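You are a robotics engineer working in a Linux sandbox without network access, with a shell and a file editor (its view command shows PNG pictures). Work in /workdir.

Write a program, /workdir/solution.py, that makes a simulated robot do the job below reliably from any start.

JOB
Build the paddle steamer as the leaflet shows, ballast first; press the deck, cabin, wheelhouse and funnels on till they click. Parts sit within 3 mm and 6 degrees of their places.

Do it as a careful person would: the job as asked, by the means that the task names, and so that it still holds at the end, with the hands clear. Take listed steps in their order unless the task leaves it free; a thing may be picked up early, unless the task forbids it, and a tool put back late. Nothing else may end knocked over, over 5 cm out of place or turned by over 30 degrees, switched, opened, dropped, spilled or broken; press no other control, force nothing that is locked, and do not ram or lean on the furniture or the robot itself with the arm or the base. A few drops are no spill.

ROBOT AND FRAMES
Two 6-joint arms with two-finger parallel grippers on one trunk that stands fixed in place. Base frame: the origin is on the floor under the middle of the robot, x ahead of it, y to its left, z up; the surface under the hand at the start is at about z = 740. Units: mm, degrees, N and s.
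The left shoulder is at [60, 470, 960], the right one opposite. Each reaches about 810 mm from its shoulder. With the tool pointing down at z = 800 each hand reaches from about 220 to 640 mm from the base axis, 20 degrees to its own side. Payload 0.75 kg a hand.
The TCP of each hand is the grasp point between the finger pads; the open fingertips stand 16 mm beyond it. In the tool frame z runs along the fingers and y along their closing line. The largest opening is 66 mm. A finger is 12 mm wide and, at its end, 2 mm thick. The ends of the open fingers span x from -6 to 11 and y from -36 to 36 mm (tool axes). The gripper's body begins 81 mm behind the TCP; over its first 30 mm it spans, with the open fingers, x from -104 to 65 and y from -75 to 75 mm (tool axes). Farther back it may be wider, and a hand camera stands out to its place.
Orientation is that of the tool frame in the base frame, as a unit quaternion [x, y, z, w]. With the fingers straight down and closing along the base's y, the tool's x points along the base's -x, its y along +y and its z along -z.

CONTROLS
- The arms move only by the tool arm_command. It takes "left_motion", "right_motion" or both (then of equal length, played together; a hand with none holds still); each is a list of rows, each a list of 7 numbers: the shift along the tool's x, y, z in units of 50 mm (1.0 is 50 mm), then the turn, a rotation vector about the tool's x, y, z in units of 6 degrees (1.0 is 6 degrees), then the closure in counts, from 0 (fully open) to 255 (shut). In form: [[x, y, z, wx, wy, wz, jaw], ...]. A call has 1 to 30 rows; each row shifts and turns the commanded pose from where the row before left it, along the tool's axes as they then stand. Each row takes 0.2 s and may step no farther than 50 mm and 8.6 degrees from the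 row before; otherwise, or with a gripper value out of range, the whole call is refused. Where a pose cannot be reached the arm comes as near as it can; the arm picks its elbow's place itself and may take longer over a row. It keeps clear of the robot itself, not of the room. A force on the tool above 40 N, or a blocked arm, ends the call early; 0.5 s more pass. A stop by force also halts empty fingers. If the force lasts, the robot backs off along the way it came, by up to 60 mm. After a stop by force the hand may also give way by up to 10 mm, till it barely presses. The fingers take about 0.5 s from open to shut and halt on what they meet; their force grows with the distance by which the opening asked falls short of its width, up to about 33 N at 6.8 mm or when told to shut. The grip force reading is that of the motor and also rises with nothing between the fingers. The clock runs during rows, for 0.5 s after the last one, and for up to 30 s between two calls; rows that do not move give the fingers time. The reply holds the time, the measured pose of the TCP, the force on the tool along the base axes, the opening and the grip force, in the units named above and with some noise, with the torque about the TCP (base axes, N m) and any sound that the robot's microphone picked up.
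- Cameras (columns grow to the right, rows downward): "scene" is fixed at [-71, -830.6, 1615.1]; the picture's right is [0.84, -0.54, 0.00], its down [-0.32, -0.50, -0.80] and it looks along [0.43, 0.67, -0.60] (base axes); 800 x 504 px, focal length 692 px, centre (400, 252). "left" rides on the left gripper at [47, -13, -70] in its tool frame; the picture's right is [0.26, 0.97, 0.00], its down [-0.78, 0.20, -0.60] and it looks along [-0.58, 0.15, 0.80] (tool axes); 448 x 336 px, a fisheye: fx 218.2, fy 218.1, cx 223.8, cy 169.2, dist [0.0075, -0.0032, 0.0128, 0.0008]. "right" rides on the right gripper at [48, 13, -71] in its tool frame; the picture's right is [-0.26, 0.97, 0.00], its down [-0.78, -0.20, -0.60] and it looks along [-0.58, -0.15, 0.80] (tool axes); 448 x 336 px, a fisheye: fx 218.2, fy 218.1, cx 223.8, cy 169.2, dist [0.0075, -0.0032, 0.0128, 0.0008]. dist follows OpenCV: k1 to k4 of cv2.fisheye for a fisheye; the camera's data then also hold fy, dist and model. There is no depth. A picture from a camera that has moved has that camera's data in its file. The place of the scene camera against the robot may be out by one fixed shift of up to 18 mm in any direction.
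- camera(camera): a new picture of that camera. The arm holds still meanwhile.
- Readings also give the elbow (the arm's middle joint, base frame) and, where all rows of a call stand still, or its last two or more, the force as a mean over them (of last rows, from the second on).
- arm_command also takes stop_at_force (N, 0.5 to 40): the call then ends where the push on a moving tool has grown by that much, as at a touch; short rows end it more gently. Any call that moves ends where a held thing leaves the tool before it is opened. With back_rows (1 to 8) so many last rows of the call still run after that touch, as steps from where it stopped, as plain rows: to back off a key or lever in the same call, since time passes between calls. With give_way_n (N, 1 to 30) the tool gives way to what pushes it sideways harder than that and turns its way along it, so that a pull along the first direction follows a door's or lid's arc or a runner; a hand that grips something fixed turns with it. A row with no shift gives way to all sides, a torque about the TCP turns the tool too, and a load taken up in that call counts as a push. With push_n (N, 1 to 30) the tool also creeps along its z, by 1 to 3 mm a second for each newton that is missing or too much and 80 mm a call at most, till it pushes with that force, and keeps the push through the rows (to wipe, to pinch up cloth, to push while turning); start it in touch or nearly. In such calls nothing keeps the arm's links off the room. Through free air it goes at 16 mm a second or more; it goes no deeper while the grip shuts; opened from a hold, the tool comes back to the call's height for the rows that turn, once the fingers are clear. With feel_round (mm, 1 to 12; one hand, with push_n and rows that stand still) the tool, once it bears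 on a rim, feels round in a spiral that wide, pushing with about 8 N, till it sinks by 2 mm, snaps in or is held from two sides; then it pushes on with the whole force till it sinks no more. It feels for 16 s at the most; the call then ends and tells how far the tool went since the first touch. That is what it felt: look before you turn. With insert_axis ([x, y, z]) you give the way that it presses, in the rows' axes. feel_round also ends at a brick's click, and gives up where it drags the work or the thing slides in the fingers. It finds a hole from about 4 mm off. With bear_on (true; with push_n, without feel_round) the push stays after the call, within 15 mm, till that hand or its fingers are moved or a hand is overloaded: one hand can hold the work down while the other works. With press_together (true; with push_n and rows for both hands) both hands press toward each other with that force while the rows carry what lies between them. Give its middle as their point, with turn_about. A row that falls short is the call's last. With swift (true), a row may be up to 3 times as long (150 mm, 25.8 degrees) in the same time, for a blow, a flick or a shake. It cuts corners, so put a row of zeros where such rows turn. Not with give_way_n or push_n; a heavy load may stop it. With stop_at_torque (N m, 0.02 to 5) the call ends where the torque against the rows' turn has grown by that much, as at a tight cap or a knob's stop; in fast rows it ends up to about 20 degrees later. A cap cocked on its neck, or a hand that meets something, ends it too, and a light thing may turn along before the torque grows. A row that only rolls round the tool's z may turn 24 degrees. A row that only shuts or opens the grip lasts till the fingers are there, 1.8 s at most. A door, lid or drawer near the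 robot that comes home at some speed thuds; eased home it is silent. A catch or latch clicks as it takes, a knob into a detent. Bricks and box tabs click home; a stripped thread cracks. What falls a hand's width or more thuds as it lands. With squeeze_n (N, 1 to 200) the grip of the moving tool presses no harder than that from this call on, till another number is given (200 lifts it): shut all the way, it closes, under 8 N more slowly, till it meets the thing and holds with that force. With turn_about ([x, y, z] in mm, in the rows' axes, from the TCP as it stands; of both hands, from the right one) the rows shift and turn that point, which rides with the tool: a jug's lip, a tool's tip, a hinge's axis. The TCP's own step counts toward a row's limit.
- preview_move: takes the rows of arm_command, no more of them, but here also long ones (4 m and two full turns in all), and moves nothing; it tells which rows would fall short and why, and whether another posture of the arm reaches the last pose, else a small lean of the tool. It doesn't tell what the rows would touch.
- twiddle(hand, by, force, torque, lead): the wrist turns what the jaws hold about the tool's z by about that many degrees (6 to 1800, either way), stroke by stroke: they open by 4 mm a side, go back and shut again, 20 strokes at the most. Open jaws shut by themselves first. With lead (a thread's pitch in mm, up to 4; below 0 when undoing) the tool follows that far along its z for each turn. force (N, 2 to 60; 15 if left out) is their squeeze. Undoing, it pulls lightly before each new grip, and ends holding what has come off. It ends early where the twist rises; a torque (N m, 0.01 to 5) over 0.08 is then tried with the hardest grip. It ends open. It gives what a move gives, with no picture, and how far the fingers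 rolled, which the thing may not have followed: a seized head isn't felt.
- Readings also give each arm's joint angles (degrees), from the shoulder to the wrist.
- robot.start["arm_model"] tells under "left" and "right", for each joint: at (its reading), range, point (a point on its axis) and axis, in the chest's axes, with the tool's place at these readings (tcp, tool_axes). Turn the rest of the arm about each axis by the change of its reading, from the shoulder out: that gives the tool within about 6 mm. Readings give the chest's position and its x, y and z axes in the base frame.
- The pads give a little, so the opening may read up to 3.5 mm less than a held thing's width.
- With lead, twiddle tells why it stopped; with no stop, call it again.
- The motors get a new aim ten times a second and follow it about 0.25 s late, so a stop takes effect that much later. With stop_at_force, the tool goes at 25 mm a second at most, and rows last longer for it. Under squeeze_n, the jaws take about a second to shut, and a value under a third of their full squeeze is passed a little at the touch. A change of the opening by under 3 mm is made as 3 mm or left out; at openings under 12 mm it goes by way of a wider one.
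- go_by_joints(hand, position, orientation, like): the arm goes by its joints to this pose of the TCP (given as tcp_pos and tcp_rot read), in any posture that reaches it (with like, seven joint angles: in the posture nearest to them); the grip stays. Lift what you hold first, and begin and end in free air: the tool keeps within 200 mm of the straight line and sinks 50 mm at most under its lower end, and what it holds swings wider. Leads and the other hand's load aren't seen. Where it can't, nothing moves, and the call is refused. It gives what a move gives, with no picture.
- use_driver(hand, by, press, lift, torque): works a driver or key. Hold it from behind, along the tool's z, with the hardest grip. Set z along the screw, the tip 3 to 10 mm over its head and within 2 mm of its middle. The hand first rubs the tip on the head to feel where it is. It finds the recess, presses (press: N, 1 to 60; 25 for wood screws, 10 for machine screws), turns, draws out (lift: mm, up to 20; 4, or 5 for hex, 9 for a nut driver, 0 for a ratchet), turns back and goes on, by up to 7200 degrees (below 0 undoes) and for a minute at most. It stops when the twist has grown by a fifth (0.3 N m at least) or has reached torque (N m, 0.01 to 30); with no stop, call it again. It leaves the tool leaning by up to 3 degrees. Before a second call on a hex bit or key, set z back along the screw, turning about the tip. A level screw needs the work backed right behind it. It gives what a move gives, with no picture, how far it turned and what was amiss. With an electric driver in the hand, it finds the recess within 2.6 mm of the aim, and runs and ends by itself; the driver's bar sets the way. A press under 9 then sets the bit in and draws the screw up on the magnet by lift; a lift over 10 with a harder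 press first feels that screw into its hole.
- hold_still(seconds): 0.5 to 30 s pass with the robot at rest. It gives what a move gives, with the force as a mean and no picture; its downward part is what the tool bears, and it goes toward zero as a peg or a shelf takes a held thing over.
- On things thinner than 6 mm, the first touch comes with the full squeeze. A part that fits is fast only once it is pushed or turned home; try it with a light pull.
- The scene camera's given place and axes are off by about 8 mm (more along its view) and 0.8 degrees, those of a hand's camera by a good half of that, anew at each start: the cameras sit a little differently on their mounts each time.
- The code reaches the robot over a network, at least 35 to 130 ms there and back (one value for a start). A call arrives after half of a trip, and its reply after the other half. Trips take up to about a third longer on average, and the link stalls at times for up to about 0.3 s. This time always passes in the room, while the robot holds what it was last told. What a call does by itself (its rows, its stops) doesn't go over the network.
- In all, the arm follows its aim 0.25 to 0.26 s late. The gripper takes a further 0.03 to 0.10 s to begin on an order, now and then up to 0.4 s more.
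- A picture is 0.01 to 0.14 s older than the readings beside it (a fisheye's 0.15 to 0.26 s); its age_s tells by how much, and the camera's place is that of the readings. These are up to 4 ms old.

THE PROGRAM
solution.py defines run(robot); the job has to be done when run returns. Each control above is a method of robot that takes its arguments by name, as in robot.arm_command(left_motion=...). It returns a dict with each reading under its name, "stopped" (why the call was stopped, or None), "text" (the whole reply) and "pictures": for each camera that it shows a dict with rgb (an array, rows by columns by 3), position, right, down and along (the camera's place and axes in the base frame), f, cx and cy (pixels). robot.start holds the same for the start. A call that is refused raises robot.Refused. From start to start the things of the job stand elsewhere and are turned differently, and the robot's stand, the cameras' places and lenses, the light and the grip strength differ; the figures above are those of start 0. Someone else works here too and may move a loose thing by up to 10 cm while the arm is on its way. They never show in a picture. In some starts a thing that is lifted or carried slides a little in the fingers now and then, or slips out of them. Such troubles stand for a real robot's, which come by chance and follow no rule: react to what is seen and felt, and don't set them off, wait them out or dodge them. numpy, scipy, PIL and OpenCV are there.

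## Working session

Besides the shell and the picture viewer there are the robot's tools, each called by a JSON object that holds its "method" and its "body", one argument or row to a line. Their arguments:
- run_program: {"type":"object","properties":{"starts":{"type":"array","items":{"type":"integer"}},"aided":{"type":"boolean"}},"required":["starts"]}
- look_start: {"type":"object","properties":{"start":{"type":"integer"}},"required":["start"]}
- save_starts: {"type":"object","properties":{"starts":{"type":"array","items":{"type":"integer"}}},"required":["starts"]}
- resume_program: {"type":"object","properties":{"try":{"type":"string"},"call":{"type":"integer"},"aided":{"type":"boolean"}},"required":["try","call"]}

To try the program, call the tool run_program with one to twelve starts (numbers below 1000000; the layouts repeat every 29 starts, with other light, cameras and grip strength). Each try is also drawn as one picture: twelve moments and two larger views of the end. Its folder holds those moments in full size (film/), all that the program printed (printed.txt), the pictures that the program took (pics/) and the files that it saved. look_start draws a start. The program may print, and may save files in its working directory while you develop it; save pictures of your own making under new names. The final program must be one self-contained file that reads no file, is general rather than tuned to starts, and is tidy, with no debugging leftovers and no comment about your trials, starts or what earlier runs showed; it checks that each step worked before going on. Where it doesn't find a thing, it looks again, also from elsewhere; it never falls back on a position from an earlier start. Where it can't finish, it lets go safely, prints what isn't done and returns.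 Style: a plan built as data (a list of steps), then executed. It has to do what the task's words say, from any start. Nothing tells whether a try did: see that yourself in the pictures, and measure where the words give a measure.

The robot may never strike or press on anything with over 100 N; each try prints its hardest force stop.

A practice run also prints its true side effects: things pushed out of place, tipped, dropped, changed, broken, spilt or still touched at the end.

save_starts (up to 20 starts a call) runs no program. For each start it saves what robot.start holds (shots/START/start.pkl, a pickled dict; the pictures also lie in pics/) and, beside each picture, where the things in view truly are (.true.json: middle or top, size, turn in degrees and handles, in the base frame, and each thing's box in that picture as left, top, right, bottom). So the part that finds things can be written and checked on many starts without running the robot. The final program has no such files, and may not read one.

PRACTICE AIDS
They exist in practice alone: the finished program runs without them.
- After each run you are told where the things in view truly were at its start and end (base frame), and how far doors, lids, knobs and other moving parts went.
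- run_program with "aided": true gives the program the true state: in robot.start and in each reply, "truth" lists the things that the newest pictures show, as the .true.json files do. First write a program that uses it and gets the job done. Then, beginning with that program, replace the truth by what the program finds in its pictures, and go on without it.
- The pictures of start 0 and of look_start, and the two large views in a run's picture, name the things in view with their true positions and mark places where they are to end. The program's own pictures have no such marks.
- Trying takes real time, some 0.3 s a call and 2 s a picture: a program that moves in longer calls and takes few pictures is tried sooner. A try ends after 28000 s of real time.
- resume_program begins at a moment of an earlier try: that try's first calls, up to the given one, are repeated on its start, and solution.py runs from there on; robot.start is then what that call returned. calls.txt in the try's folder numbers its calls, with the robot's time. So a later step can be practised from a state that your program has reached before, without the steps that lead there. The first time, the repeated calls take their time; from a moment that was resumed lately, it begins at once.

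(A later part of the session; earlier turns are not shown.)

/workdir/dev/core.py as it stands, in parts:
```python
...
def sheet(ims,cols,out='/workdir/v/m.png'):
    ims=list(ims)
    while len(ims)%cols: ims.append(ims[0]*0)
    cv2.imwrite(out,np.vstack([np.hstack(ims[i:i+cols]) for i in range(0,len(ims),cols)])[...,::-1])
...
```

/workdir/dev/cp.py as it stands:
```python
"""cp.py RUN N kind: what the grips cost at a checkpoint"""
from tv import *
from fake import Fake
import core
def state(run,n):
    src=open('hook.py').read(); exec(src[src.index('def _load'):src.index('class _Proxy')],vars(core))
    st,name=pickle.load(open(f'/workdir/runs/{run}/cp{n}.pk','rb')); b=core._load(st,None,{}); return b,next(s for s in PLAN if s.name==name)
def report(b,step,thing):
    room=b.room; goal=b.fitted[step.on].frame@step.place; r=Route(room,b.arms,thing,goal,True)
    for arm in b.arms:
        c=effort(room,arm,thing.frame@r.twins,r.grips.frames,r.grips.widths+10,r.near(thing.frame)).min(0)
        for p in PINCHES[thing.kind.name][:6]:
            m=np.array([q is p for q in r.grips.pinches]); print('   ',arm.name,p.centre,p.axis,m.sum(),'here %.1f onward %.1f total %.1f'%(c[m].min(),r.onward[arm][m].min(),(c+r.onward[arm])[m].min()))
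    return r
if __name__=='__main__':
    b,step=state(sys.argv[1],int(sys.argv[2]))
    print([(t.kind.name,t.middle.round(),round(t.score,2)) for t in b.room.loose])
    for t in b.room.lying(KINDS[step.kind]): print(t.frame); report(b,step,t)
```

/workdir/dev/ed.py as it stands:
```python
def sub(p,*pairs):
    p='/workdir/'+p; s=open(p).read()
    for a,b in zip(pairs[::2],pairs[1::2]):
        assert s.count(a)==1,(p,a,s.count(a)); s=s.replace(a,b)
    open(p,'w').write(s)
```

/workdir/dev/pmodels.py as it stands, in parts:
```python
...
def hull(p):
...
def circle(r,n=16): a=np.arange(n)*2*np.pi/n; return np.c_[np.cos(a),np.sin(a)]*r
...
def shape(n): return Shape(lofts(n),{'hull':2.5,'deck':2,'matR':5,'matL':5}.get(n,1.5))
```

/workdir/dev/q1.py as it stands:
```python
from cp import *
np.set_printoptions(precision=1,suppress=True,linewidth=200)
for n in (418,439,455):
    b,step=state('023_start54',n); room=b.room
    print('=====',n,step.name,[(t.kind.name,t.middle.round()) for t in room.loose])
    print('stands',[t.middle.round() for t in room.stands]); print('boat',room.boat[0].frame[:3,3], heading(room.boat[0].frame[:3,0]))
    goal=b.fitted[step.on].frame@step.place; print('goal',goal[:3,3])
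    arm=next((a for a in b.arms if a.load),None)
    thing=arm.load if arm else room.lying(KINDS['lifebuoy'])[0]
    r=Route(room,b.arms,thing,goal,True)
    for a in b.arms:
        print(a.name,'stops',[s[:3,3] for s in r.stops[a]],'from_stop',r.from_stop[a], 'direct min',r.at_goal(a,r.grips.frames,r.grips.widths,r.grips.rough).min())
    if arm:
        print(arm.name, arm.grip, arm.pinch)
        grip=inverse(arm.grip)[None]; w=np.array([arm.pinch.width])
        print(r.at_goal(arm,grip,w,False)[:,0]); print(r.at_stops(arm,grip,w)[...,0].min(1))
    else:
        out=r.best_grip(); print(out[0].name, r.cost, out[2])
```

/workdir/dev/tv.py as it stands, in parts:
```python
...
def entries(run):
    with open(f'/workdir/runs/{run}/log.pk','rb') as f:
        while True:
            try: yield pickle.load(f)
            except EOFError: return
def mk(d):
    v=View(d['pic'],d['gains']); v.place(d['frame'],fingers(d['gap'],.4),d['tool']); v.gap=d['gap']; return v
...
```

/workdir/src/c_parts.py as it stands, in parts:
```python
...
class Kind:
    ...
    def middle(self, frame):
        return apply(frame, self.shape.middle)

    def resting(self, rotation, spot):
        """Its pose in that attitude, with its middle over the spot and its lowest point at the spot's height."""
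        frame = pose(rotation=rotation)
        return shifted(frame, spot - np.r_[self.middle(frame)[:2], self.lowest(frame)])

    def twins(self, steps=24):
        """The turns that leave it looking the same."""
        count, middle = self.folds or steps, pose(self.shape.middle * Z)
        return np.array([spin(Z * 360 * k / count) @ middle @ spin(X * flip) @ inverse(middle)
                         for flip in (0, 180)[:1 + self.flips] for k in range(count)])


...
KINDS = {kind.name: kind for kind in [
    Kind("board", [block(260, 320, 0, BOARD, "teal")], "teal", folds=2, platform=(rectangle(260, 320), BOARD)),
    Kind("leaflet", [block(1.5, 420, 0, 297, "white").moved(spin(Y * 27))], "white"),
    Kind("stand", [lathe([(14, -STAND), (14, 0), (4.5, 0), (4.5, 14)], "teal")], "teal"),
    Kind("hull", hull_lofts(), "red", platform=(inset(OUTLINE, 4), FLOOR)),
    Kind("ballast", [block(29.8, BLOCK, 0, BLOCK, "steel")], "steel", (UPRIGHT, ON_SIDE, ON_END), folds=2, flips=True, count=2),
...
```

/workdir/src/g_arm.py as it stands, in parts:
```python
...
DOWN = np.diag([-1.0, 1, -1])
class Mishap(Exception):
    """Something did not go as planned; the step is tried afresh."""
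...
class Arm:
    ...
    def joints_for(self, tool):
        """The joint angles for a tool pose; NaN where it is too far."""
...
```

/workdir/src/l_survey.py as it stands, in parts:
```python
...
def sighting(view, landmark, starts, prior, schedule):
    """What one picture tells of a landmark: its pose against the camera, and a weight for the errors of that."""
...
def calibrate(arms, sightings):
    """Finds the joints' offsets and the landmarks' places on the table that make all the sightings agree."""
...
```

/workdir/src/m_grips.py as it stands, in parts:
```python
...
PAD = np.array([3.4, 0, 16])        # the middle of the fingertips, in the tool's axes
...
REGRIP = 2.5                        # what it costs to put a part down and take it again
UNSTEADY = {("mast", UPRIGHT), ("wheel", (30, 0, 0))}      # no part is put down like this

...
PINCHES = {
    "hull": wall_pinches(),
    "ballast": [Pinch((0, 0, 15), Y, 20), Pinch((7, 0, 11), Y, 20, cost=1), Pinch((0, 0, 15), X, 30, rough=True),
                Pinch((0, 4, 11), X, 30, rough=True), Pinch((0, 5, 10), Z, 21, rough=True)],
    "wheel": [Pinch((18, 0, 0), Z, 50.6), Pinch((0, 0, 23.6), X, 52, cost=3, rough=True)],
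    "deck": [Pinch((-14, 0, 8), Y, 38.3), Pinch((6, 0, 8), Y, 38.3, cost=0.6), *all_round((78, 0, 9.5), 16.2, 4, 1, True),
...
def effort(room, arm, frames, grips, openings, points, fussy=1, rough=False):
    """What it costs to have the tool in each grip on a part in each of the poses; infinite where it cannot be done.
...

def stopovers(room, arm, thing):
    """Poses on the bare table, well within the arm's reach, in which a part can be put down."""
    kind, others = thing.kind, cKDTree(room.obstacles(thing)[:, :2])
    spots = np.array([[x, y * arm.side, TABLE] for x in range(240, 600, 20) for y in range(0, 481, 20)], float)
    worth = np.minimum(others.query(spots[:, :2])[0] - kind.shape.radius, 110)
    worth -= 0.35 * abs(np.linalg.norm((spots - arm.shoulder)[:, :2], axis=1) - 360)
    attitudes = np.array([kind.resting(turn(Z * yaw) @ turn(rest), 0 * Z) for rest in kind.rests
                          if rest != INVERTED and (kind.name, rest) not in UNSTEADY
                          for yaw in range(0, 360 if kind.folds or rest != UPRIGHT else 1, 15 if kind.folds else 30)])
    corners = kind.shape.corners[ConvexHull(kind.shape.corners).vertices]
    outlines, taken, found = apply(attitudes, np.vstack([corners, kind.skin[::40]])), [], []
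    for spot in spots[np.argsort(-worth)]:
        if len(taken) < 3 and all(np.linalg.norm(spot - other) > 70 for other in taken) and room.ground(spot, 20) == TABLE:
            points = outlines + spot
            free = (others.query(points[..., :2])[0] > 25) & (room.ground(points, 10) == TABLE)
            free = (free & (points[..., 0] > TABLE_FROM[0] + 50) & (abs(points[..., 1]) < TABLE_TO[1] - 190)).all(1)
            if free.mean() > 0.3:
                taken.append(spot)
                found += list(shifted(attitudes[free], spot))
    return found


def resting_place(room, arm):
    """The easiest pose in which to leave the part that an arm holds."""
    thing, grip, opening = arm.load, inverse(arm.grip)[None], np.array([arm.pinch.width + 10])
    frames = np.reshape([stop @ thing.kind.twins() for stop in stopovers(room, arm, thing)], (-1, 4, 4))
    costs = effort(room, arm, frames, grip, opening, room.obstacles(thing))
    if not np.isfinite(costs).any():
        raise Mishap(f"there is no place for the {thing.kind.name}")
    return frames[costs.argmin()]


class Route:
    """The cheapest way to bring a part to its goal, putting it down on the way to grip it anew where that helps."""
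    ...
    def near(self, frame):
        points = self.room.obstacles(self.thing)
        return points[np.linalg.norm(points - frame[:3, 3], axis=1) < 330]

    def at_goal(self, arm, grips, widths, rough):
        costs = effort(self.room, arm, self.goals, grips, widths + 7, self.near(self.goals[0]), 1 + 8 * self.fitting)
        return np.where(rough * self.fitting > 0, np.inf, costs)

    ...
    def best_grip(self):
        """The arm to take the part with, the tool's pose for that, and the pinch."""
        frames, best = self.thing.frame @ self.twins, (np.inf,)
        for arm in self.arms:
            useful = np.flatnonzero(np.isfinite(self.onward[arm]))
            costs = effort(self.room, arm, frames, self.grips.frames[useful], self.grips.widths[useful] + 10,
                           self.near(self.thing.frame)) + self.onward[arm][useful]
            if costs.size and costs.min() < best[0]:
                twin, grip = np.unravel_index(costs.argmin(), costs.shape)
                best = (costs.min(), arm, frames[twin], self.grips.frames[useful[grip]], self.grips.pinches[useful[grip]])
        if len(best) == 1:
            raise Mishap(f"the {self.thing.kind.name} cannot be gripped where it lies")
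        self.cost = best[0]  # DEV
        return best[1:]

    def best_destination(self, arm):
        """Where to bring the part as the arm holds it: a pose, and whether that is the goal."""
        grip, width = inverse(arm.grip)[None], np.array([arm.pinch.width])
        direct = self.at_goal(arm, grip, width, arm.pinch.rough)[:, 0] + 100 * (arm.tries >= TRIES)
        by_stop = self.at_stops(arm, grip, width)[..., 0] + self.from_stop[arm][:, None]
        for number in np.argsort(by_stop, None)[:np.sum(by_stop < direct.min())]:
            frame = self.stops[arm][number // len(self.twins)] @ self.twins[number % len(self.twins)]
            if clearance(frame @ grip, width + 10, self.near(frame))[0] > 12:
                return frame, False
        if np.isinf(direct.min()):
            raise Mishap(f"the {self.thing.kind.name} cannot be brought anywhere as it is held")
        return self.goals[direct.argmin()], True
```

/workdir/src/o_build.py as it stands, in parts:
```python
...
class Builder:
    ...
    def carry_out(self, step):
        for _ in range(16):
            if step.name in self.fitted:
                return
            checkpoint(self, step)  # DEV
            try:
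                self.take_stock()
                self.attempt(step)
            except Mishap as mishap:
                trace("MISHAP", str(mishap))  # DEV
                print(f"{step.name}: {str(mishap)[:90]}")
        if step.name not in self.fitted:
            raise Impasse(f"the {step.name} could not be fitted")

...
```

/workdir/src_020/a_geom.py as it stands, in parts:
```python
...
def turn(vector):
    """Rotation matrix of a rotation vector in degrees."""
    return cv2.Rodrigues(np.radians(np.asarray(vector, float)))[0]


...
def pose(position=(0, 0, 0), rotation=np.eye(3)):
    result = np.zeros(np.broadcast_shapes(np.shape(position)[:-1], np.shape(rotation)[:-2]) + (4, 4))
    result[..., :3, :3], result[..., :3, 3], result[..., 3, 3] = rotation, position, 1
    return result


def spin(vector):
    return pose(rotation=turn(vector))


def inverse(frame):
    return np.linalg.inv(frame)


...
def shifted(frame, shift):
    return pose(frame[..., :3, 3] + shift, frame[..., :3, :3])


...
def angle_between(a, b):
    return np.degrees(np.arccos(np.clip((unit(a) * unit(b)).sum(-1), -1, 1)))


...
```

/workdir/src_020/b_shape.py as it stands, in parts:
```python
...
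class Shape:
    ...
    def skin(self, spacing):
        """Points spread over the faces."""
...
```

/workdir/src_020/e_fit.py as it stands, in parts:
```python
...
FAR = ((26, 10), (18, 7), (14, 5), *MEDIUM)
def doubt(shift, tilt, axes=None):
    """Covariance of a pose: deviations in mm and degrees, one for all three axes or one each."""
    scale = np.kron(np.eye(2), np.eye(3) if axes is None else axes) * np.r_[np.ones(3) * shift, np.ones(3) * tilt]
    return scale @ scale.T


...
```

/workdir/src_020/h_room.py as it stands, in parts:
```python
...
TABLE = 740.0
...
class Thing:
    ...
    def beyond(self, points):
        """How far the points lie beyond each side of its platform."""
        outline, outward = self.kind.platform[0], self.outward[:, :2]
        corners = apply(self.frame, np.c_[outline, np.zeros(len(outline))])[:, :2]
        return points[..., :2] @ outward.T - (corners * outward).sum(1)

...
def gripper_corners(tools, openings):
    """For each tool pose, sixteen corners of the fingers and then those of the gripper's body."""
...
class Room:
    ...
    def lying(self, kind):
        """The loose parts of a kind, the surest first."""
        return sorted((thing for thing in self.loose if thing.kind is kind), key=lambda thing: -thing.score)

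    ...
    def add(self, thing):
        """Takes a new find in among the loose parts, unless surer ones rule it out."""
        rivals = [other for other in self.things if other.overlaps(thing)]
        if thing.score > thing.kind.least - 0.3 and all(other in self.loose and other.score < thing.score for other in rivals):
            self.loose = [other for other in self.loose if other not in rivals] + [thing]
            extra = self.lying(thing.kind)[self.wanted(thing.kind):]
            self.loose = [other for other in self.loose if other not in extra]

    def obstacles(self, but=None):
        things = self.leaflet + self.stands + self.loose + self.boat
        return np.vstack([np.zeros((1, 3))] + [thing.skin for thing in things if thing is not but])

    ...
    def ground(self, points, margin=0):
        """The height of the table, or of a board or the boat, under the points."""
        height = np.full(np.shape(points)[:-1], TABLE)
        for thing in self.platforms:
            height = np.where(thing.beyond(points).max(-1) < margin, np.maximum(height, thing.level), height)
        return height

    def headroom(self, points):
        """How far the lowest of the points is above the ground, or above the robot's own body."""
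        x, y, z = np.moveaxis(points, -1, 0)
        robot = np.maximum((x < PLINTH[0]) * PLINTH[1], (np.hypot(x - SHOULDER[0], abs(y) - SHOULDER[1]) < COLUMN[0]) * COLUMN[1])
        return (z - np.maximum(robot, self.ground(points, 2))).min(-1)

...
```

```bash
cd /workdir/dev; cat sv.py; cat tv.py | head -40; cat fake.py; cat core.py | head -20
```

```text
"""sv.py RUN..: survey and inventory against the truth"""
from tv import *
def truths(run,upto):
    T={}
    for e in entries(run):
        if e[0]=='call' and e[1]<=upto:
            for t in e[4].get('truth') or []:
                if 'centre' in t and any(k in t['name'] for k in NAME): T[(kname(t),*t['centre'])]=t
    return list(T.values())
def report(things,T):
    out=[]; used=[]
    for th in things:
        if th.kind.name in ('board','leaflet'): continue
        c=[t for t in T if kname(t)==th.kind.name]; t=min(c,key=lambda t:np.linalg.norm(t['centre']-th.middle)) if c else None
        if t and np.linalg.norm(t['centre']-th.middle)<25:
            used.append(t); tilt=angle_between(th.frame[:3,2],Z); tilt=abs(90-tilt) if th.kind.name=='wheel' else tilt
            dt=min(abs(tilt-t['tilt']),abs(180-tilt-t['tilt']) if th.kind.flips else 999); dz=th.middle[2]-t['centre'][2]
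            bad=(dt>8 and th.kind.name!='ballast') or abs(dz)>(3.5 if th.kind.name!='deck' else 7)
            out.append(f"{th.kind.name[-4:]} {th.score:.2f}"+(f" BAD(t{tilt:.0f}/{t['tilt']} dz{dz:.0f})" if bad else ''))
        else: out.append(f"EXTRA({th.kind.name} {th.score:.2f} {th.middle.round()})")
    return '; '.join(out)+' MISSING '+str([(kname(t),t['centre']) for t in T if not any(t is u for u in used)])
if __name__=='__main__':
  for run in sys.argv[1:]:
    for e in entries(run):
        if e[0]=='trace' and e[2] in ('survey','counted'):
            print(run[4:],e[2],e[1],report([Thing(KINDS[k],f,score=s) for k,f,s in e[5]],truths(run,e[1])))
"""tv.py RUN call[,call..] [zoom half] : draws the traced views"""
from ld import *
def entries(run):
    with open(f'/workdir/runs/{run}/log.pk','rb') as f:
        while True:
            try: yield pickle.load(f)
            except EOFError: return
def mk(d):
    v=View(d['pic'],d['gains']); v.place(d['frame'],fingers(d['gap'],.4),d['tool']); v.gap=d['gap']; return v
def traced(run,calls=None,tags=None):
    for e in entries(run):
        if e[0]=='trace' and e[4] and (calls is None or e[1] in calls) and (tags is None or e[2] in tags):
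            yield e[1],e[2],e[3],[mk(d) for d in e[4]],[Thing(KINDS[k],f,score=s) for k,f,s in e[5]],e[6]
if __name__=='__main__':
    ims=[]; args=sys.argv[1:]; plain='p' in args; half=[float(a[1:]) for a in args if a[0]=='z']; args=[a for a in args if a[0] not in 'pz']
    for run,calls in zip(args[::2],args[1::2]):
        for n,tag,name,V,T,k in traced(run,list(map(int,calls.split(',')))):
            for v in V:
                if half:
                    c=[t for t in T if t.kind.name in name] or T; t=min(c,key=lambda t:np.linalg.norm(t.middle-v.eye))
                    im=zoom(v,[] if plain else [t.solid]+[u.solid for u in T if u is not t],t.middle,half[0],400)
                else: im=draw(v,[] if plain else [t.solid for t in T],sc=1.5)
                cv2.putText(im,f'{run[4:]} {n} {tag} {name}',(3,14),0,.5,(255,255,0)); ims.append(im)
    sheet(ims,min(len(ims),4 if half else 3 if len(ims)!=4 else 2))
from core import *
class Fake:
    """perfect robot for dry runs"""
    def __init__(s,start=0):
        s.start=pickle.load(open(f'/workdir/shots/{start}/start.pkl','rb')); s.start['truth']=pickle.load(open('/workdir/allt.pkl','rb'))[start]
        s.r=dict(s.start); s.t=0; s.n=0
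        s.a={h:Arm(s,h) for h in ('left','right')}; s.T={h:s.a[h].tool for h in s.a}
    def reply(s,h):
        a=s.a[h]; T=s.T[h]; q=a.joints_for(T)*[-a.side,1,1,-a.side,1,-a.side]; s.n+=1
        s.r={**s.r,h+'_tcp_pos':T[:3,3].tolist(),h+'_tcp_rot':Rotation.from_matrix(T[:3,:3]).as_quat().tolist(),h+'_joint angles':list(np.insert(q,2,0)),'stopped':None,'text':''}
        return s.r
    def go_by_joints(s,hand,position,orientation,like): s.T[hand]=pose(position,Rotation.from_quat(orientation).as_matrix()); return s.reply(hand)
    def arm_command(s,**k):
        (key,rows),=k.items(); h=key.split('_')[0]; s.t+=.2*len(rows)+.6
        for r in rows:
            r=np.array(r); assert np.linalg.norm(r[:3])<=1 and np.linalg.norm(r[3:6])*6<=8.6
            s.T[h]=s.T[h]@pose(r[:3]*50,turn(r[3:6]*6))
        return s.reply(h)
    def camera(s,camera):
        T=s.T[camera]; print(camera,round(s.t),T[:3,3],s.a[camera].joints_for(T).round(),'tilt',angle_between(T[:3,2],-Z).round()); return s.start
import glob as _g
for _f in sorted(_g.glob('/workdir/src/[a-z]_*.py')):
    exec(compile(open(_f).read(),_f,'exec'),globals())
import pickle, json, time, sys, os
np.set_printoptions(suppress=True,precision=2,linewidth=200)
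def sheet(ims,cols,out='/workdir/v/m.png'):
    ims=list(ims)
    while len(ims)%cols: ims.append(ims[0]*0)
    cv2.imwrite(out,np.vstack([np.hstack(ims[i:i+cols]) for i in range(0,len(ims),cols)])[...,::-1])
def plot(series,title='',w=500,h=380,line=False):
    """series: list of (x,y,colour)"""
    im=np.full((h,w,3),255,'u1'); xs=np.concatenate([np.ravel(s[0]) for s in series]); ys=np.concatenate([np.ravel(s[1]) for s in series])
    x0,x1,y0,y1=xs.min(),xs.max()+1e-9,ys.min(),ys.max()+1e-9; f=lambda x,y:(int(45+(x-x0)/(x1-x0)*(w-55)),int(h-25-(y-y0)/(y1-y0)*(h-45)))
    for t in np.linspace(0,1,5):
        a=f(x0+t*(x1-x0),y0); b=f(x0,y0+t*(y1-y0)); cv2.line(im,a,(a[0],20),(225,)*3); cv2.line(im,b,(w-10,b[1]),(225,)*3)
        cv2.putText(im,f'{x0+t*(x1-x0):.3g}',(a[0]-18,h-8),0,.4,0); cv2.putText(im,f'{y0+t*(y1-y0):.2f}',(1,b[1]+4),0,.4,0)
    for x,y,c in series:
        P=[f(a,b) for a,b in zip(np.ravel(x),np.ravel(y))]
        for p in P: cv2.circle(im,p,2,c,-1)
        if line: cv2.polylines(im,[np.array(P)],False,c)
```

```bash
cd /workdir/dev; export OMP_NUM_THREADS=1 OPENBLAS_NUM_THREADS=1; cat > cal.py <<'EOF'
"""cal.py RUN..: first calibration pass with a hull that is moved part way"""
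from cp import *
import glob,core
def load(run):
    n=min(int(p.split('cp')[-1][:-3]) for p in glob.glob(f'/workdir/runs/{run}/cp*.pk')); b,_=state(run,n)
    e=next(e for e in entries(run) if e[0]=='trace' and e[2]=='survey'); V=[]
    for d in e[4]:
        v=mk(d); v.arm=b.arms[d['arm']=='right']; v.read=v.arm.joints_for(d['tool'])-v.arm.offsets; V.append(v)
    return b,V,[Thing(KINDS[k],f,score=s) for k,f,s in e[5]]
if __name__=='__main__':
  _ls=least_squares
  def ls(*a,**k):
    global R; R=_ls(*a,**k); return R
  core.least_squares=ls
  rng=np.random.default_rng(0)
  for run in sys.argv[1:]:
    b,V,T=load(run); hull=next(t for t in T if t.kind.name=='hull'); good=np.array([a.offsets for a in b.arms]); f0=hull.frame
    S=[s for v in V[6:10]+V[16:20] for s in sighting(v,hull,[hull.frame],doubt(15,5),FAR)]
    out=[]
    for k,dist in ((8,0),(1,60),(2,60),(4,25),(4,60),(4,100),(6,60)):
        a=rng.uniform(0,360); d=turn(Z*a)@X*dist; hull.frame=f0
        S2=[(v,l,inverse(v.frame)@shifted(v.frame@r,d*(i>=k)),w) for i,(v,l,r,w) in enumerate(S)]
        calibrate(b.arms,S2); err=abs(np.array([a.offsets for a in b.arms])-good).max()
        res=np.linalg.norm(R.fun[:6*len(S)].reshape(-1,6),axis=1)
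        out.append(f'{k}/{dist}: e{err:.1f} c{R.cost/len(S):.1f} m{res.max():.0f}')
    print(run,len(S),' | '.join(out))
EOF
python cal.py 023_start30 023_start31 023_start35 023_start44 023_start52 023_start54 023_start56 023_start57 020_start48 020_start41
```

```text
023_start30 8 8/0: e1.2 c3.6 m5 | 1/60: e1.4 c6.3 m78 | 2/60: e0.9 c9.3 m83 | 4/25: e2.0 c3.8 m5 | 4/60: e4.0 c4.6 m6 | 4/100: e7.5 c4.9 m5 | 6/60: e2.8 c9.6 m58
023_start31 8 8/0: e0.6 c2.1 m3 | 1/60: e0.4 c4.9 m66 | 2/60: e0.4 c8.2 m73 | 4/25: e2.1 c2.4 m4 | 4/60: e3.8 c2.8 m3 | 4/100: e9.0 c5.6 m7 | 6/60: e0.7 c7.7 m79
023_start35 8 8/0: e0.5 c1.2 m3 | 1/60: e0.3 c4.6 m76 | 2/60: e2.8 c8.0 m53 | 4/25: e1.8 c1.4 m3 | 4/60: e3.8 c3.9 m5 | 4/100: e7.8 c3.8 m5 | 6/60: e0.6 c6.3 m72
023_start44 8 8/0: e1.1 c4.0 m5 | 1/60: e1.0 c7.3 m78 | 2/60: e10.2 c16.3 m46 | 4/25: e1.9 c4.6 m6 | 4/60: e4.7 c5.0 m5 | 4/100: e6.3 c5.1 m5 | 6/60: e4.2 c7.8 m78
023_start52 8 8/0: e0.5 c1.6 m2 | 1/60: e0.8 c4.9 m73 | 2/60: e1.0 c7.9 m80 | 4/25: e1.9 c1.7 m2 | 4/60: e5.2 c3.6 m4 | 4/100: e12.3 c8.9 m16 | 6/60: e0.6 c6.1 m76
023_start54 8 8/0: e1.0 c1.7 m2 | 1/60: e0.8 c4.4 m79 | 2/60: e1.0 c8.4 m74 | 4/25: e1.9 c2.0 m2 | 4/60: e4.5 c4.0 m5 | 4/100: e8.0 c3.9 m3 | 6/60: e1.5 c8.0 m70
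023_start56 8 8/0: e0.8 c3.1 m4 | 1/60: e0.8 c6.5 m79 | 2/60: e0.9 c9.9 m84 | 4/25: e2.6 c3.0 m4 | 4/60: e7.3 c5.3 m7 | 4/100: e7.8 c6.4 m10 | 6/60: e4.3 c10.1 m68
023_start57 8 8/0: e0.3 c1.0 m3 | 1/60: e0.2 c3.7 m68 | 2/60: e3.9 c7.6 m65 | 4/25: e2.2 c1.5 m3 | 4/60: e4.9 c2.4 m2 | 4/100: e10.8 c5.3 m6 | 6/60: e0.3 c7.4 m78
020_start48 8 8/0: e0.1 c0.7 m2 | 1/60: e0.2 c3.5 m69 | 2/60: e0.4 c6.0 m74 | 4/25: e2.0 c0.9 m2 | 4/60: e4.8 c1.9 m3 | 4/100: e9.6 c7.1 m9 | 6/60: e0.1 c7.1 m77
020_start41 8 8/0: e0.6 c3.1 m5 | 1/60: e0.4 c6.1 m68 | 2/60: e8.2 c12.3 m55 | 4/25: e2.9 c4.9 m6 | 4/60: e4.8 c3.2 m4 | 4/100: e11.4 c8.6 m11 | 6/60: e0.5 c9.4 m82
```

```bash
cd /workdir; cp -r src src_023; cd dev; export OMP_NUM_THREADS=1 OPENBLAS_NUM_THREADS=1; cat > e1.py <<'EOF'
from ed import sub
sub('src/h_room.py',
"""            height = np.where(thing.beyond(points).max(-1) < margin, np.maximum(height, thing.level), height)
""",
"""            level = thing.level - (points[..., :2] - thing.frame[:2, 3]) @ thing.frame[:2, 2]
            height = np.where(thing.beyond(points).max(-1) < margin, np.maximum(height, level), height)
""")
sub('src/m_grips.py',
'''def stopovers(room, arm, thing):
    """Poses on the bare table, well within the arm's reach, in which a part can be put down."""
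    kind, others = thing.kind, cKDTree(room.obstacles(thing)[:, :2])
    spots = np.array([[x, y * arm.side, TABLE] for x in range(240, 600, 20) for y in range(0, 481, 20)], float)
    worth = np.minimum(others.query(spots[:, :2])[0] - kind.shape.radius, 110)
    worth -= 0.35 * abs(np.linalg.norm((spots - arm.shoulder)[:, :2], axis=1) - 360)
''',
'''def free_spots(room, arm, thing):
    """Points on the bare table within the arm's reach; first those that are handy and leave a part most room."""
    spots = np.array([[x, y * arm.side, TABLE] for x in range(240, 600, 20) for y in range(0, 481, 20)], float)
    spots = spots[room.ground(spots, 20) == TABLE]
    worth = np.minimum(cKDTree(room.obstacles(thing)[:, :2]).query(spots[:, :2])[0] - thing.kind.shape.radius, 110)
    return spots[np.argsort(0.35 * abs(np.linalg.norm((spots - arm.shoulder)[:, :2], axis=1) - 360) - worth)]


def stopovers(room, arm, thing):
    """Poses in which a part can be put down to be gripped anew."""
    kind, others = thing.kind, cKDTree(room.obstacles(thing)[:, :2])
''',
"""    for spot in spots[np.argsort(-worth)]:
        if len(taken) < 3 and all(np.linalg.norm(spot - other) > 70 for other in taken) and room.ground(spot, 20) == TABLE:
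""",
"""    for spot in free_spots(room, arm, thing):
        if len(taken) < 3 and all(np.linalg.norm(spot - other) > 70 for other in taken):
""",
'''def resting_place(room, arm):
    """The easiest pose in which to leave the part that an arm holds."""
    thing, grip, opening = arm.load, inverse(arm.grip)[None], np.array([arm.pinch.width + 10])
    frames = np.reshape([stop @ thing.kind.twins() for stop in stopovers(room, arm, thing)], (-1, 4, 4))
    costs = effort(room, arm, frames, grip, opening, room.obstacles(thing))
    if not np.isfinite(costs).any():
        raise Mishap(f"there is no place for the {thing.kind.name}")
    return frames[costs.argmin()]
''',
'''def present_grip(arm):
    """The grip that an arm has, as a stack of one; drawn back a little, as the fingertips may touch what the part is set on."""
    return (inverse(arm.grip) @ pose(-2 * Z))[None]


def resting_place(room, arm):
    """The easiest pose in which to leave the part that an arm holds; at worst, it is set down just as it hangs."""
    thing, opening = arm.load, np.array([arm.pinch.width + 10])
    frames = np.reshape([stop @ thing.kind.twins() for stop in stopovers(room, arm, thing)], (-1, 4, 4))
    costs = effort(room, arm, frames, present_grip(arm), opening, room.obstacles(thing))
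    if np.isfinite(costs).any():
        return frames[costs.argmin()]
    frame = thing.kind.resting(DOWN @ arm.grip[:3, :3], free_spots(room, arm, thing)[0])
    return shifted(frame, -Z * min(0, room.headroom(gripper_corners(frame @ present_grip(arm), opening))[0] - 2))
''',
'''        """The arm to take the part with, the tool's pose for that, and the pinch."""
        frames, best = self.thing.frame @ self.twins, (np.inf,)
        for arm in self.arms:
            useful = np.flatnonzero(np.isfinite(self.onward[arm]))
            costs = effort(self.room, arm, frames, self.grips.frames[useful], self.grips.widths[useful] + 10,
                           self.near(self.thing.frame)) + self.onward[arm][useful]
            if costs.size and costs.min() < best[0]:
                twin, grip = np.unravel_index(costs.argmin(), costs.shape)
                best = (costs.min(), arm, frames[twin], self.grips.frames[useful[grip]], self.grips.pinches[useful[grip]])
        if len(best) == 1:
            raise Mishap(f"the {self.thing.kind.name} cannot be gripped where it lies")
        self.cost = best[0]  # DEV
        return best[1:]
''',
'''        """The arm to take the part with, the part's pose, the tool's pose in the part's axes, and the pinch.

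        Where no grip is free, the fingers come a little askew or short; they square the part as they shut.
        """
        frames, points, best = self.thing.frame @ self.twins, self.near(self.thing.frame), (np.inf,)
        for askew, short in MAKESHIFTS:
            for arm, way in itertools.product(self.arms, {askew, -askew}):
                useful = np.flatnonzero(np.isfinite(self.onward[arm]))
                grips = self.grips.frames[useful] @ pose(PAD - short * Z) @ spin(Z * way) @ pose(-PAD)
                openings = self.grips.widths[useful] * (1 + askew / 100) + 10
                costs = effort(self.room, arm, frames, grips, openings, points) + self.onward[arm][useful]
                if costs.size and costs.min() < best[0]:
                    twin, grip = np.unravel_index(costs.argmin(), costs.shape)
                    best = (costs.min(), arm, frames[twin], grips[grip], self.grips.pinches[useful[grip]])
            if np.isfinite(best[0]):
                self.cost = best[0] + 100 * (askew + short > 0)  # DEV
                return best[1:]
        raise Mishap(f"the {self.thing.kind.name} cannot be gripped where it lies")
''',
"""        grip, width = inverse(arm.grip)[None], np.array([arm.pinch.width])
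""",
"""        grip, width = present_grip(arm), np.array([arm.pinch.width])
""",
"""        if np.isinf(direct.min()):
            raise Mishap(f"the {self.thing.kind.name} cannot be brought anywhere as it is held")
        return self.goals[direct.argmin()], True
""",
"""        if np.isinf(direct.min()):
            return resting_place(self.room, arm), False
        return self.goals[direct.argmin()], True
""",
"""UNSTEADY = {""",
"""MAKESHIFTS = ((0, 0), (0, 2), (10, 0), (10, 2), (20, 0), (0, 4), (20, 3))     # how far a grip may be askew, and short
UNSTEADY = {""")
sub('src/o_build.py',"for _ in range(16):","for _ in range(25):")
EOF
python e1.py; python q1.py 2>&1 | tail -3; cat > q3.py <<'EOF'
from cp import *
for n in (681,687):
    b,step=state('023_start35',n); room=b.room
    t=room.lying(KINDS['pennant'])[0]; r=Route(room,b.arms,t,b.fitted[step.on].frame@step.place,True); t0=time.time(); out=r.best_grip(); print(out[0].name,r.cost,(out[1]@out[2]).round(2),time.time()-t0)
EOF
python q3.py
```

```text
 [ 0.   0.   0.   1. ]] Pinch(centre=(0, 0, 4.9), axis=array([0., 1., 0.]), width=30, depth=3, cost=0, rough=False)
[inf inf inf inf inf inf inf inf inf inf inf inf inf inf inf inf inf inf inf inf inf inf inf inf inf inf inf inf inf inf inf inf inf inf inf inf inf inf inf inf inf inf inf inf inf inf inf inf]
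[inf inf inf]
right 102.11421272243088 [[   0.96   -0.11   -0.26  208.02]
 [  -0.12   -0.99   -0.01 -200.41]
 [  -0.26    0.04   -0.97  764.73]
 [   0.      0.      0.      1.  ]] 0.028340816497802734
right 102.07986235818774 [[   0.96   -0.12   -0.26  207.31]
 [  -0.13   -0.99   -0.01 -200.26]
 [  -0.26    0.05   -0.97  764.66]
 [   0.      0.      0.      1.  ]] 0.02703571319580078
```

```bash
cd /workdir/dev; export OMP_NUM_THREADS=1 OPENBLAS_NUM_THREADS=1; cat > mc.py <<'EOF'
"""mc.py RUN: can parts be gripped at random places?"""
from cp import *
import glob
run=sys.argv[1]; rng=np.random.default_rng(1); done=set(); ims=[]
for n in sorted(int(p.split('cp')[-1][:-3]) for p in glob.glob(f'/workdir/runs/{run}/cp*.pk')):
    b,step=state(run,n); room=b.room; kind=KINDS[step.kind]
    if step.kind in done or not step.on or any(a.load for a in b.arms) or step.name in b.fitted: continue
    done.add(step.kind); t=room.lying(kind)[0]; r=Route(room,b.arms,t,b.fitted[step.on].frame@step.place,True); tree=cKDTree(room.obstacles(t))
    im=np.full((560,280,3),255,'u1'); P=lambda p:(int((p[0]-150)/2.1),int((590-p[1])/2.1))
    for p in np.vstack([room.obstacles(t)[::3]]+[x.skin[::4] for x in room.boards]): cv2.circle(im,P(p),0,(170,170,170))
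    out=[]
    for rest in kind.rests:
        N=bad=mk_=0
        while N<120:
            spot=np.array([rng.uniform(190,640),rng.uniform(-520,520),0]); spot[2]=room.ground(spot)
            t.frame=kind.resting(turn(Z*rng.uniform(0,360))@turn(rest),spot); sk=t.skin
            if tree.query(sk)[0].min()<2 or (sk[:,2]-room.ground(sk)).min()<-0.5 or spot[2]>750: continue
            N+=1
            try: r.best_grip(); c=(0,160,0) if r.cost<100 else (0,0,255); mk_+=r.cost>=100
            except Mishap: bad+=1; c=(255,0,0)
            cv2.circle(im,P(spot),2 if c[1] else 3,c,-1)
        out.append(f'{rest}: makeshift {mk_} bad {bad}')
    print(kind.name,out,flush=True); cv2.putText(im,kind.name,(3,14),0,.5,(0,0,0)); ims.append(im)
sheet(ims,6)
EOF
time python mc.py 023_start35
```

```text
ballast ['(0, 0, 0): makeshift 1 bad 1', '(90, 0, 0): makeshift 2 bad 3', '(0, 90, 0): makeshift 1 bad 1']
wheel ['(90, 0, 0): makeshift 0 bad 0', '(30, 0, 0): makeshift 9 bad 0']
deck ['(0, 0, 0): makeshift 0 bad 0']
barrel ['(0, 0, 0): makeshift 1 bad 0', '(90, 0, 0): makeshift 5 bad 7']
lifebuoy ['(0, 0, 0): makeshift 2 bad 16']
cabin ['(0, 0, 0): makeshift 0 bad 0', '(90, 0, 0): makeshift 3 bad 9', '(-90, 0, 0): makeshift 2 bad 3']
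funnel ['(0, 0, 0): makeshift 1 bad 1', '(90, 0, 0): makeshift 1 bad 3', '(180, 0, 0): makeshift 0 bad 3']
wheelhouse ['(0, 0, 0): makeshift 4 bad 3', '(86, 0, 0): makeshift 4 bad 1', '(0, 86, 0): makeshift 3 bad 3', '(180, 0, 0): makeshift 76 bad 23']
mast ['(0, 0, 0): makeshift 0 bad 0', '(90, 0, 0): makeshift 67 bad 51']
funnel top ['(0, 0, 0): makeshift 3 bad 0', '(90, 0, 0): makeshift 7 bad 40']
pennant ['(0, 0, 0): makeshift 2 bad 5', '(82, -8.4, 8.4): makeshift 1 bad 11', '(-82, -8.4, -8.4): makeshift 3 bad 11']
real	2m46.076s
user	2m41.000s
sys	0m2.228s
```

View /workdir/v/m.png

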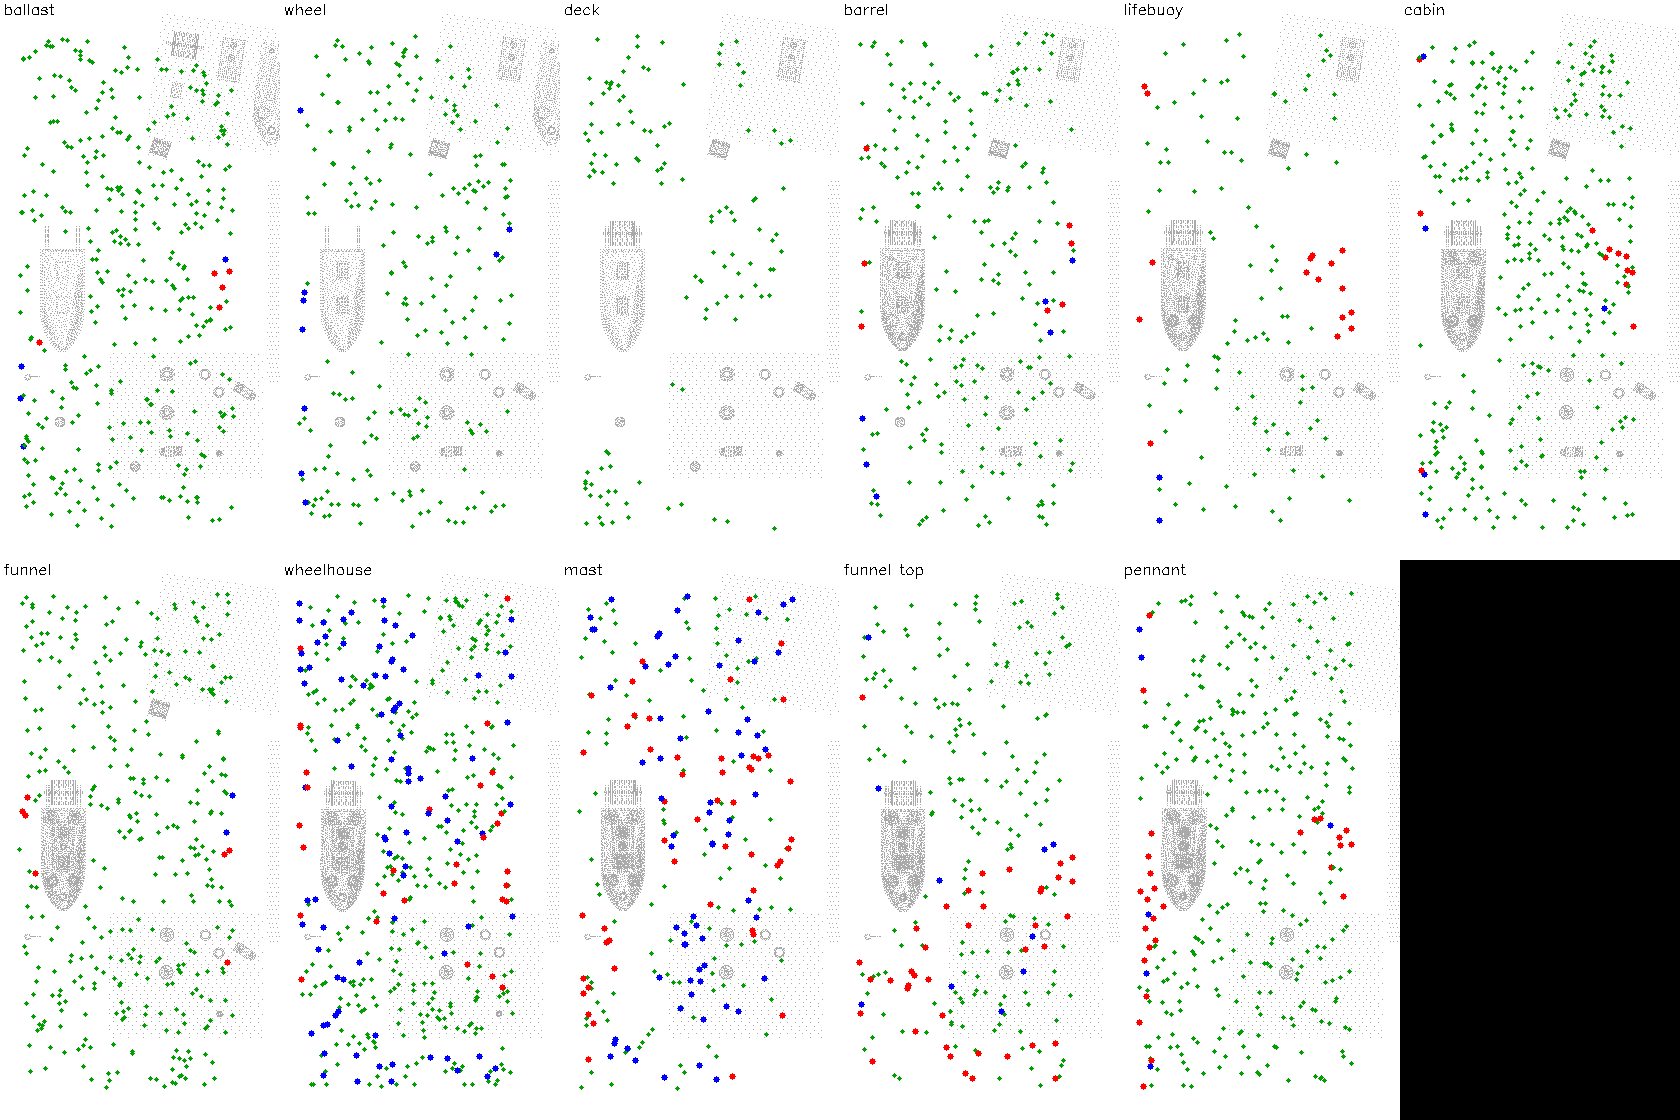

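```bash
cd /workdir/dev; export OMP_NUM_THREADS=1 OPENBLAS_NUM_THREADS=1; grep "==" ../runs/023_start35/trace.txt | cut -d' ' -f1,4-6 | tr '\n' ';'; cat > q4.py <<'EOF'
from cp import *
np.set_printoptions(precision=1,suppress=True,linewidth=220)
for n in map(int,sys.argv[2:]):
    b,step=state(sys.argv[1],n); room=b.room; kind=KINDS[step.kind]; print(step.name)
    t=room.lying(kind)[0]; r=Route(room,b.arms,t,b.fitted[step.on].frame@step.place,True)
    for a in b.arms:
        S=np.array(r.stops[a]); f=r.from_stop[a]; key=[(tuple((kind.middle(s)[:2]).round()),round(angle_between(s[:3,2],Z))) for s in S]
        print(a.name,[(tuple(map(int,k[0])),k[1],'%d/%d'%(np.isfinite(f[[q==k for q in key]]).sum(),key.count(k)),round(f[[q==k for q in key]].min(),1)) for k in dict.fromkeys(key)])
        d=r.at_goal(a,r.grips.frames,r.grips.widths,r.grips.rough).min(0)
        for p in PINCHES[kind.name]:
            m=np.array([q is p for q in r.grips.pinches]); ang=angle_between(r.grips.frames[m][:,:3,2],-Z).round()
            print('   ',p.centre,p.axis,p.depth,[(int(x),round(d[m][ang==x].min(),1),round(r.onward[a][m][ang==x].min(),1)) for x in np.unique(ang)[::1] if np.isfinite(r.onward[a][m][ang==x].min())])
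EOF
python q4.py 023_start35 616 551 | sed 's/np.float64//g'
```

```text
79 hull cpu[20.97];105 hull cpu[23.06];110 fore ballast cpu[23.82];139 aft ballast cpu[27.42];165 paddle wheel cpu[31.63];191 deck cpu[35.58];213 deck cpu[40.43];252 port barrel cpu[47.59];280 starboard barrel cpu[50.63];306 port lifebuoy cpu[53.68];335 starboard lifebuoy cpu[56.20];364 cabin cpu[58.34];400 aft funnel cpu[62.79];424 aft funnel cpu[66.31];446 aft funnel cpu[69.62];478 fore funnel cpu[74.00];500 fore funnel cpu[77.76];522 fore funnel cpu[81.22];551 wheelhouse cpu[85.44];588 mast cpu[89.92];616 aft funnel top;646 fore funnel top;676 pennant cpu[99.18];681 pennant cpu[100.48];687 pennant cpu[101.78];aft funnel top
left [((420, 460), 0, '1/1', (3.4)), ((420, 460), 90, '12/12', (11.9)), ((380, 300), 0, '1/1', (3.4)), ((380, 300), 90, '12/12', (11.9)), ((400, 380), 0, '1/1', (3.4)), ((400, 380), 90, '12/12', (11.9))]
    (0, 0, 8.5) [0. 1. 0.] 4.5 [(0, (0.8), (0.8)), (8, (1.0), (1.0)), (15, (1.6), (1.6)), (23, (2.6), (2.6)), (30, (4.1), (4.0)), (38, (5.9), (4.3)), (45, (8.2), (5.0)), (53, (10.8), (10.8)), (60, (inf), (12.3)), (68, (inf), (12.1)), (75, (inf), (12.0)), (83, (inf), (11.9)), (90, (inf), (11.9)), (97, (inf), (11.9)), (105, (inf), (12.0)), (112, (inf), (12.1)), (120, (inf), (12.3)), (127, (10.8), (10.8)), (135, (8.2), (8.2)), (142, (5.9), (5.9)), (150, (4.1), (4.1)), (157, (2.7), (2.7)), (165, (1.6), (1.6)), (172, (1.0), (1.0)), (180, (0.8), (0.8))]
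right [((420, -460), 0, '1/1', (3.4)), ((420, -460), 90, '0/12', (inf)), ((340, -280), 0, '1/1', (3.4)), ((340, -280), 90, '0/12', (inf)), ((340, -360), 0, '1/1', (3.4)), ((340, -360), 90, '0/12', (inf))]
    (0, 0, 8.5) [0. 1. 0.] 4.5 [(0, (0.8), (0.8)), (8, (1.0), (1.0)), (15, (1.6), (1.6)), (23, (2.6), (2.6)), (30, (4.1), (4.0)), (38, (5.9), (4.3)), (45, (8.1), (5.0)), (135, (8.3), (8.3)), (142, (5.9), (5.9)), (150, (4.1), (4.1)), (157, (2.6), (2.6)), (165, (1.6), (1.6)), (172, (1.0), (1.0)), (180, (0.8), (0.8))]
wheelhouse
left [((420, 460), 0, '24/24', (2.9)), ((420, 460), 86, '48/48', (7.4)), ((380, 300), 0, '24/24', (2.9)), ((380, 300), 86, '48/48', (7.4)), ((400, 380), 0, '24/24', (2.9)), ((400, 380), 86, '48/48', (7.4))]
    (0, 0, 17) [0. 1. 0.] 5 [(0, (0.4), (0.4)), (8, (0.5), (0.5)), (15, (1.1), (1.1)), (23, (2.2), (2.2)), (30, (3.6), (3.2)), (38, (5.6), (3.5)), (45, (8.2), (3.8)), (53, (11.7), (4.8)), (60, (inf), (7.7)), (68, (inf), (7.5)), (75, (inf), (7.4)), (83, (inf), (7.4)), (90, (inf), (7.4)), (97, (inf), (7.4)), (105, (inf), (7.5)), (112, (inf), (7.7)), (120, (inf), (7.9)), (127, (inf), (8.2)), (135, (inf), (8.8))]
    (0, 0, 17) [1. 0. 0.] 5 [(0, (inf), (3.2)), (8, (inf), (3.2)), (15, (inf), (3.3)), (23, (inf), (3.4)), (30, (inf), (3.5)), (38, (inf), (3.8)), (45, (inf), (4.1)), (53, (inf), (5.1)), (60, (inf), (8.1)), (68, (inf), (8.0)), (75, (inf), (7.9)), (83, (inf), (7.8)), (90, (inf), (7.8)), (97, (inf), (7.9)), (105, (inf), (8.0)), (112, (inf), (8.1)), (120, (inf), (8.3)), (127, (inf), (8.6)), (135, (inf), (9.1))]
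    (0, 8, 15) [0. 0. 1.] 5 [(90, (inf), (9.4))]
right [((420, -460), 0, '24/24', (2.8)), ((420, -460), 86, '48/48', (7.3)), ((340, -300), 0, '24/24', (2.8)), ((340, -300), 86, '48/48', (7.3)), ((340, -380), 0, '24/24', (2.8)), ((340, -380), 86, '48/48', (7.3))]
    (0, 0, 17) [0. 1. 0.] 5 [(0, (0.3), (0.3)), (8, (0.5), (0.5)), (15, (1.1), (1.1)), (23, (2.1), (2.1)), (30, (3.7), (3.2)), (38, (5.7), (3.4)), (45, (8.1), (3.8)), (53, (11.3), (4.8)), (60, (inf), (7.6)), (68, (inf), (7.5)), (75, (inf), (7.4)), (83, (inf), (7.3)), (90, (inf), (7.3)), (97, (inf), (7.4)), (105, (inf), (7.5)), (112, (inf), (7.6)), (120, (inf), (7.8)), (127, (inf), (8.1)), (135, (inf), (8.8))]
    (0, 0, 17) [1. 0. 0.] 5 [(0, (inf), (3.1)), (8, (inf), (3.1)), (15, (inf), (3.2)), (23, (inf), (3.3)), (30, (inf), (3.5)), (38, (inf), (3.7)), (45, (inf), (4.1)), (53, (inf), (5.1)), (60, (inf), (8.1)), (68, (inf), (7.9)), (75, (inf), (7.8)), (83, (inf), (7.8)), (90, (inf), (7.8)), (97, (inf), (7.8)), (105, (inf), (7.9)), (112, (inf), (8.1)), (120, (inf), (8.3)), (127, (inf), (8.5)), (135, (inf), (9.0))]
    (0, 8, 15) [0. 0. 1.] 5 [(90, (inf), (9.4))]
```

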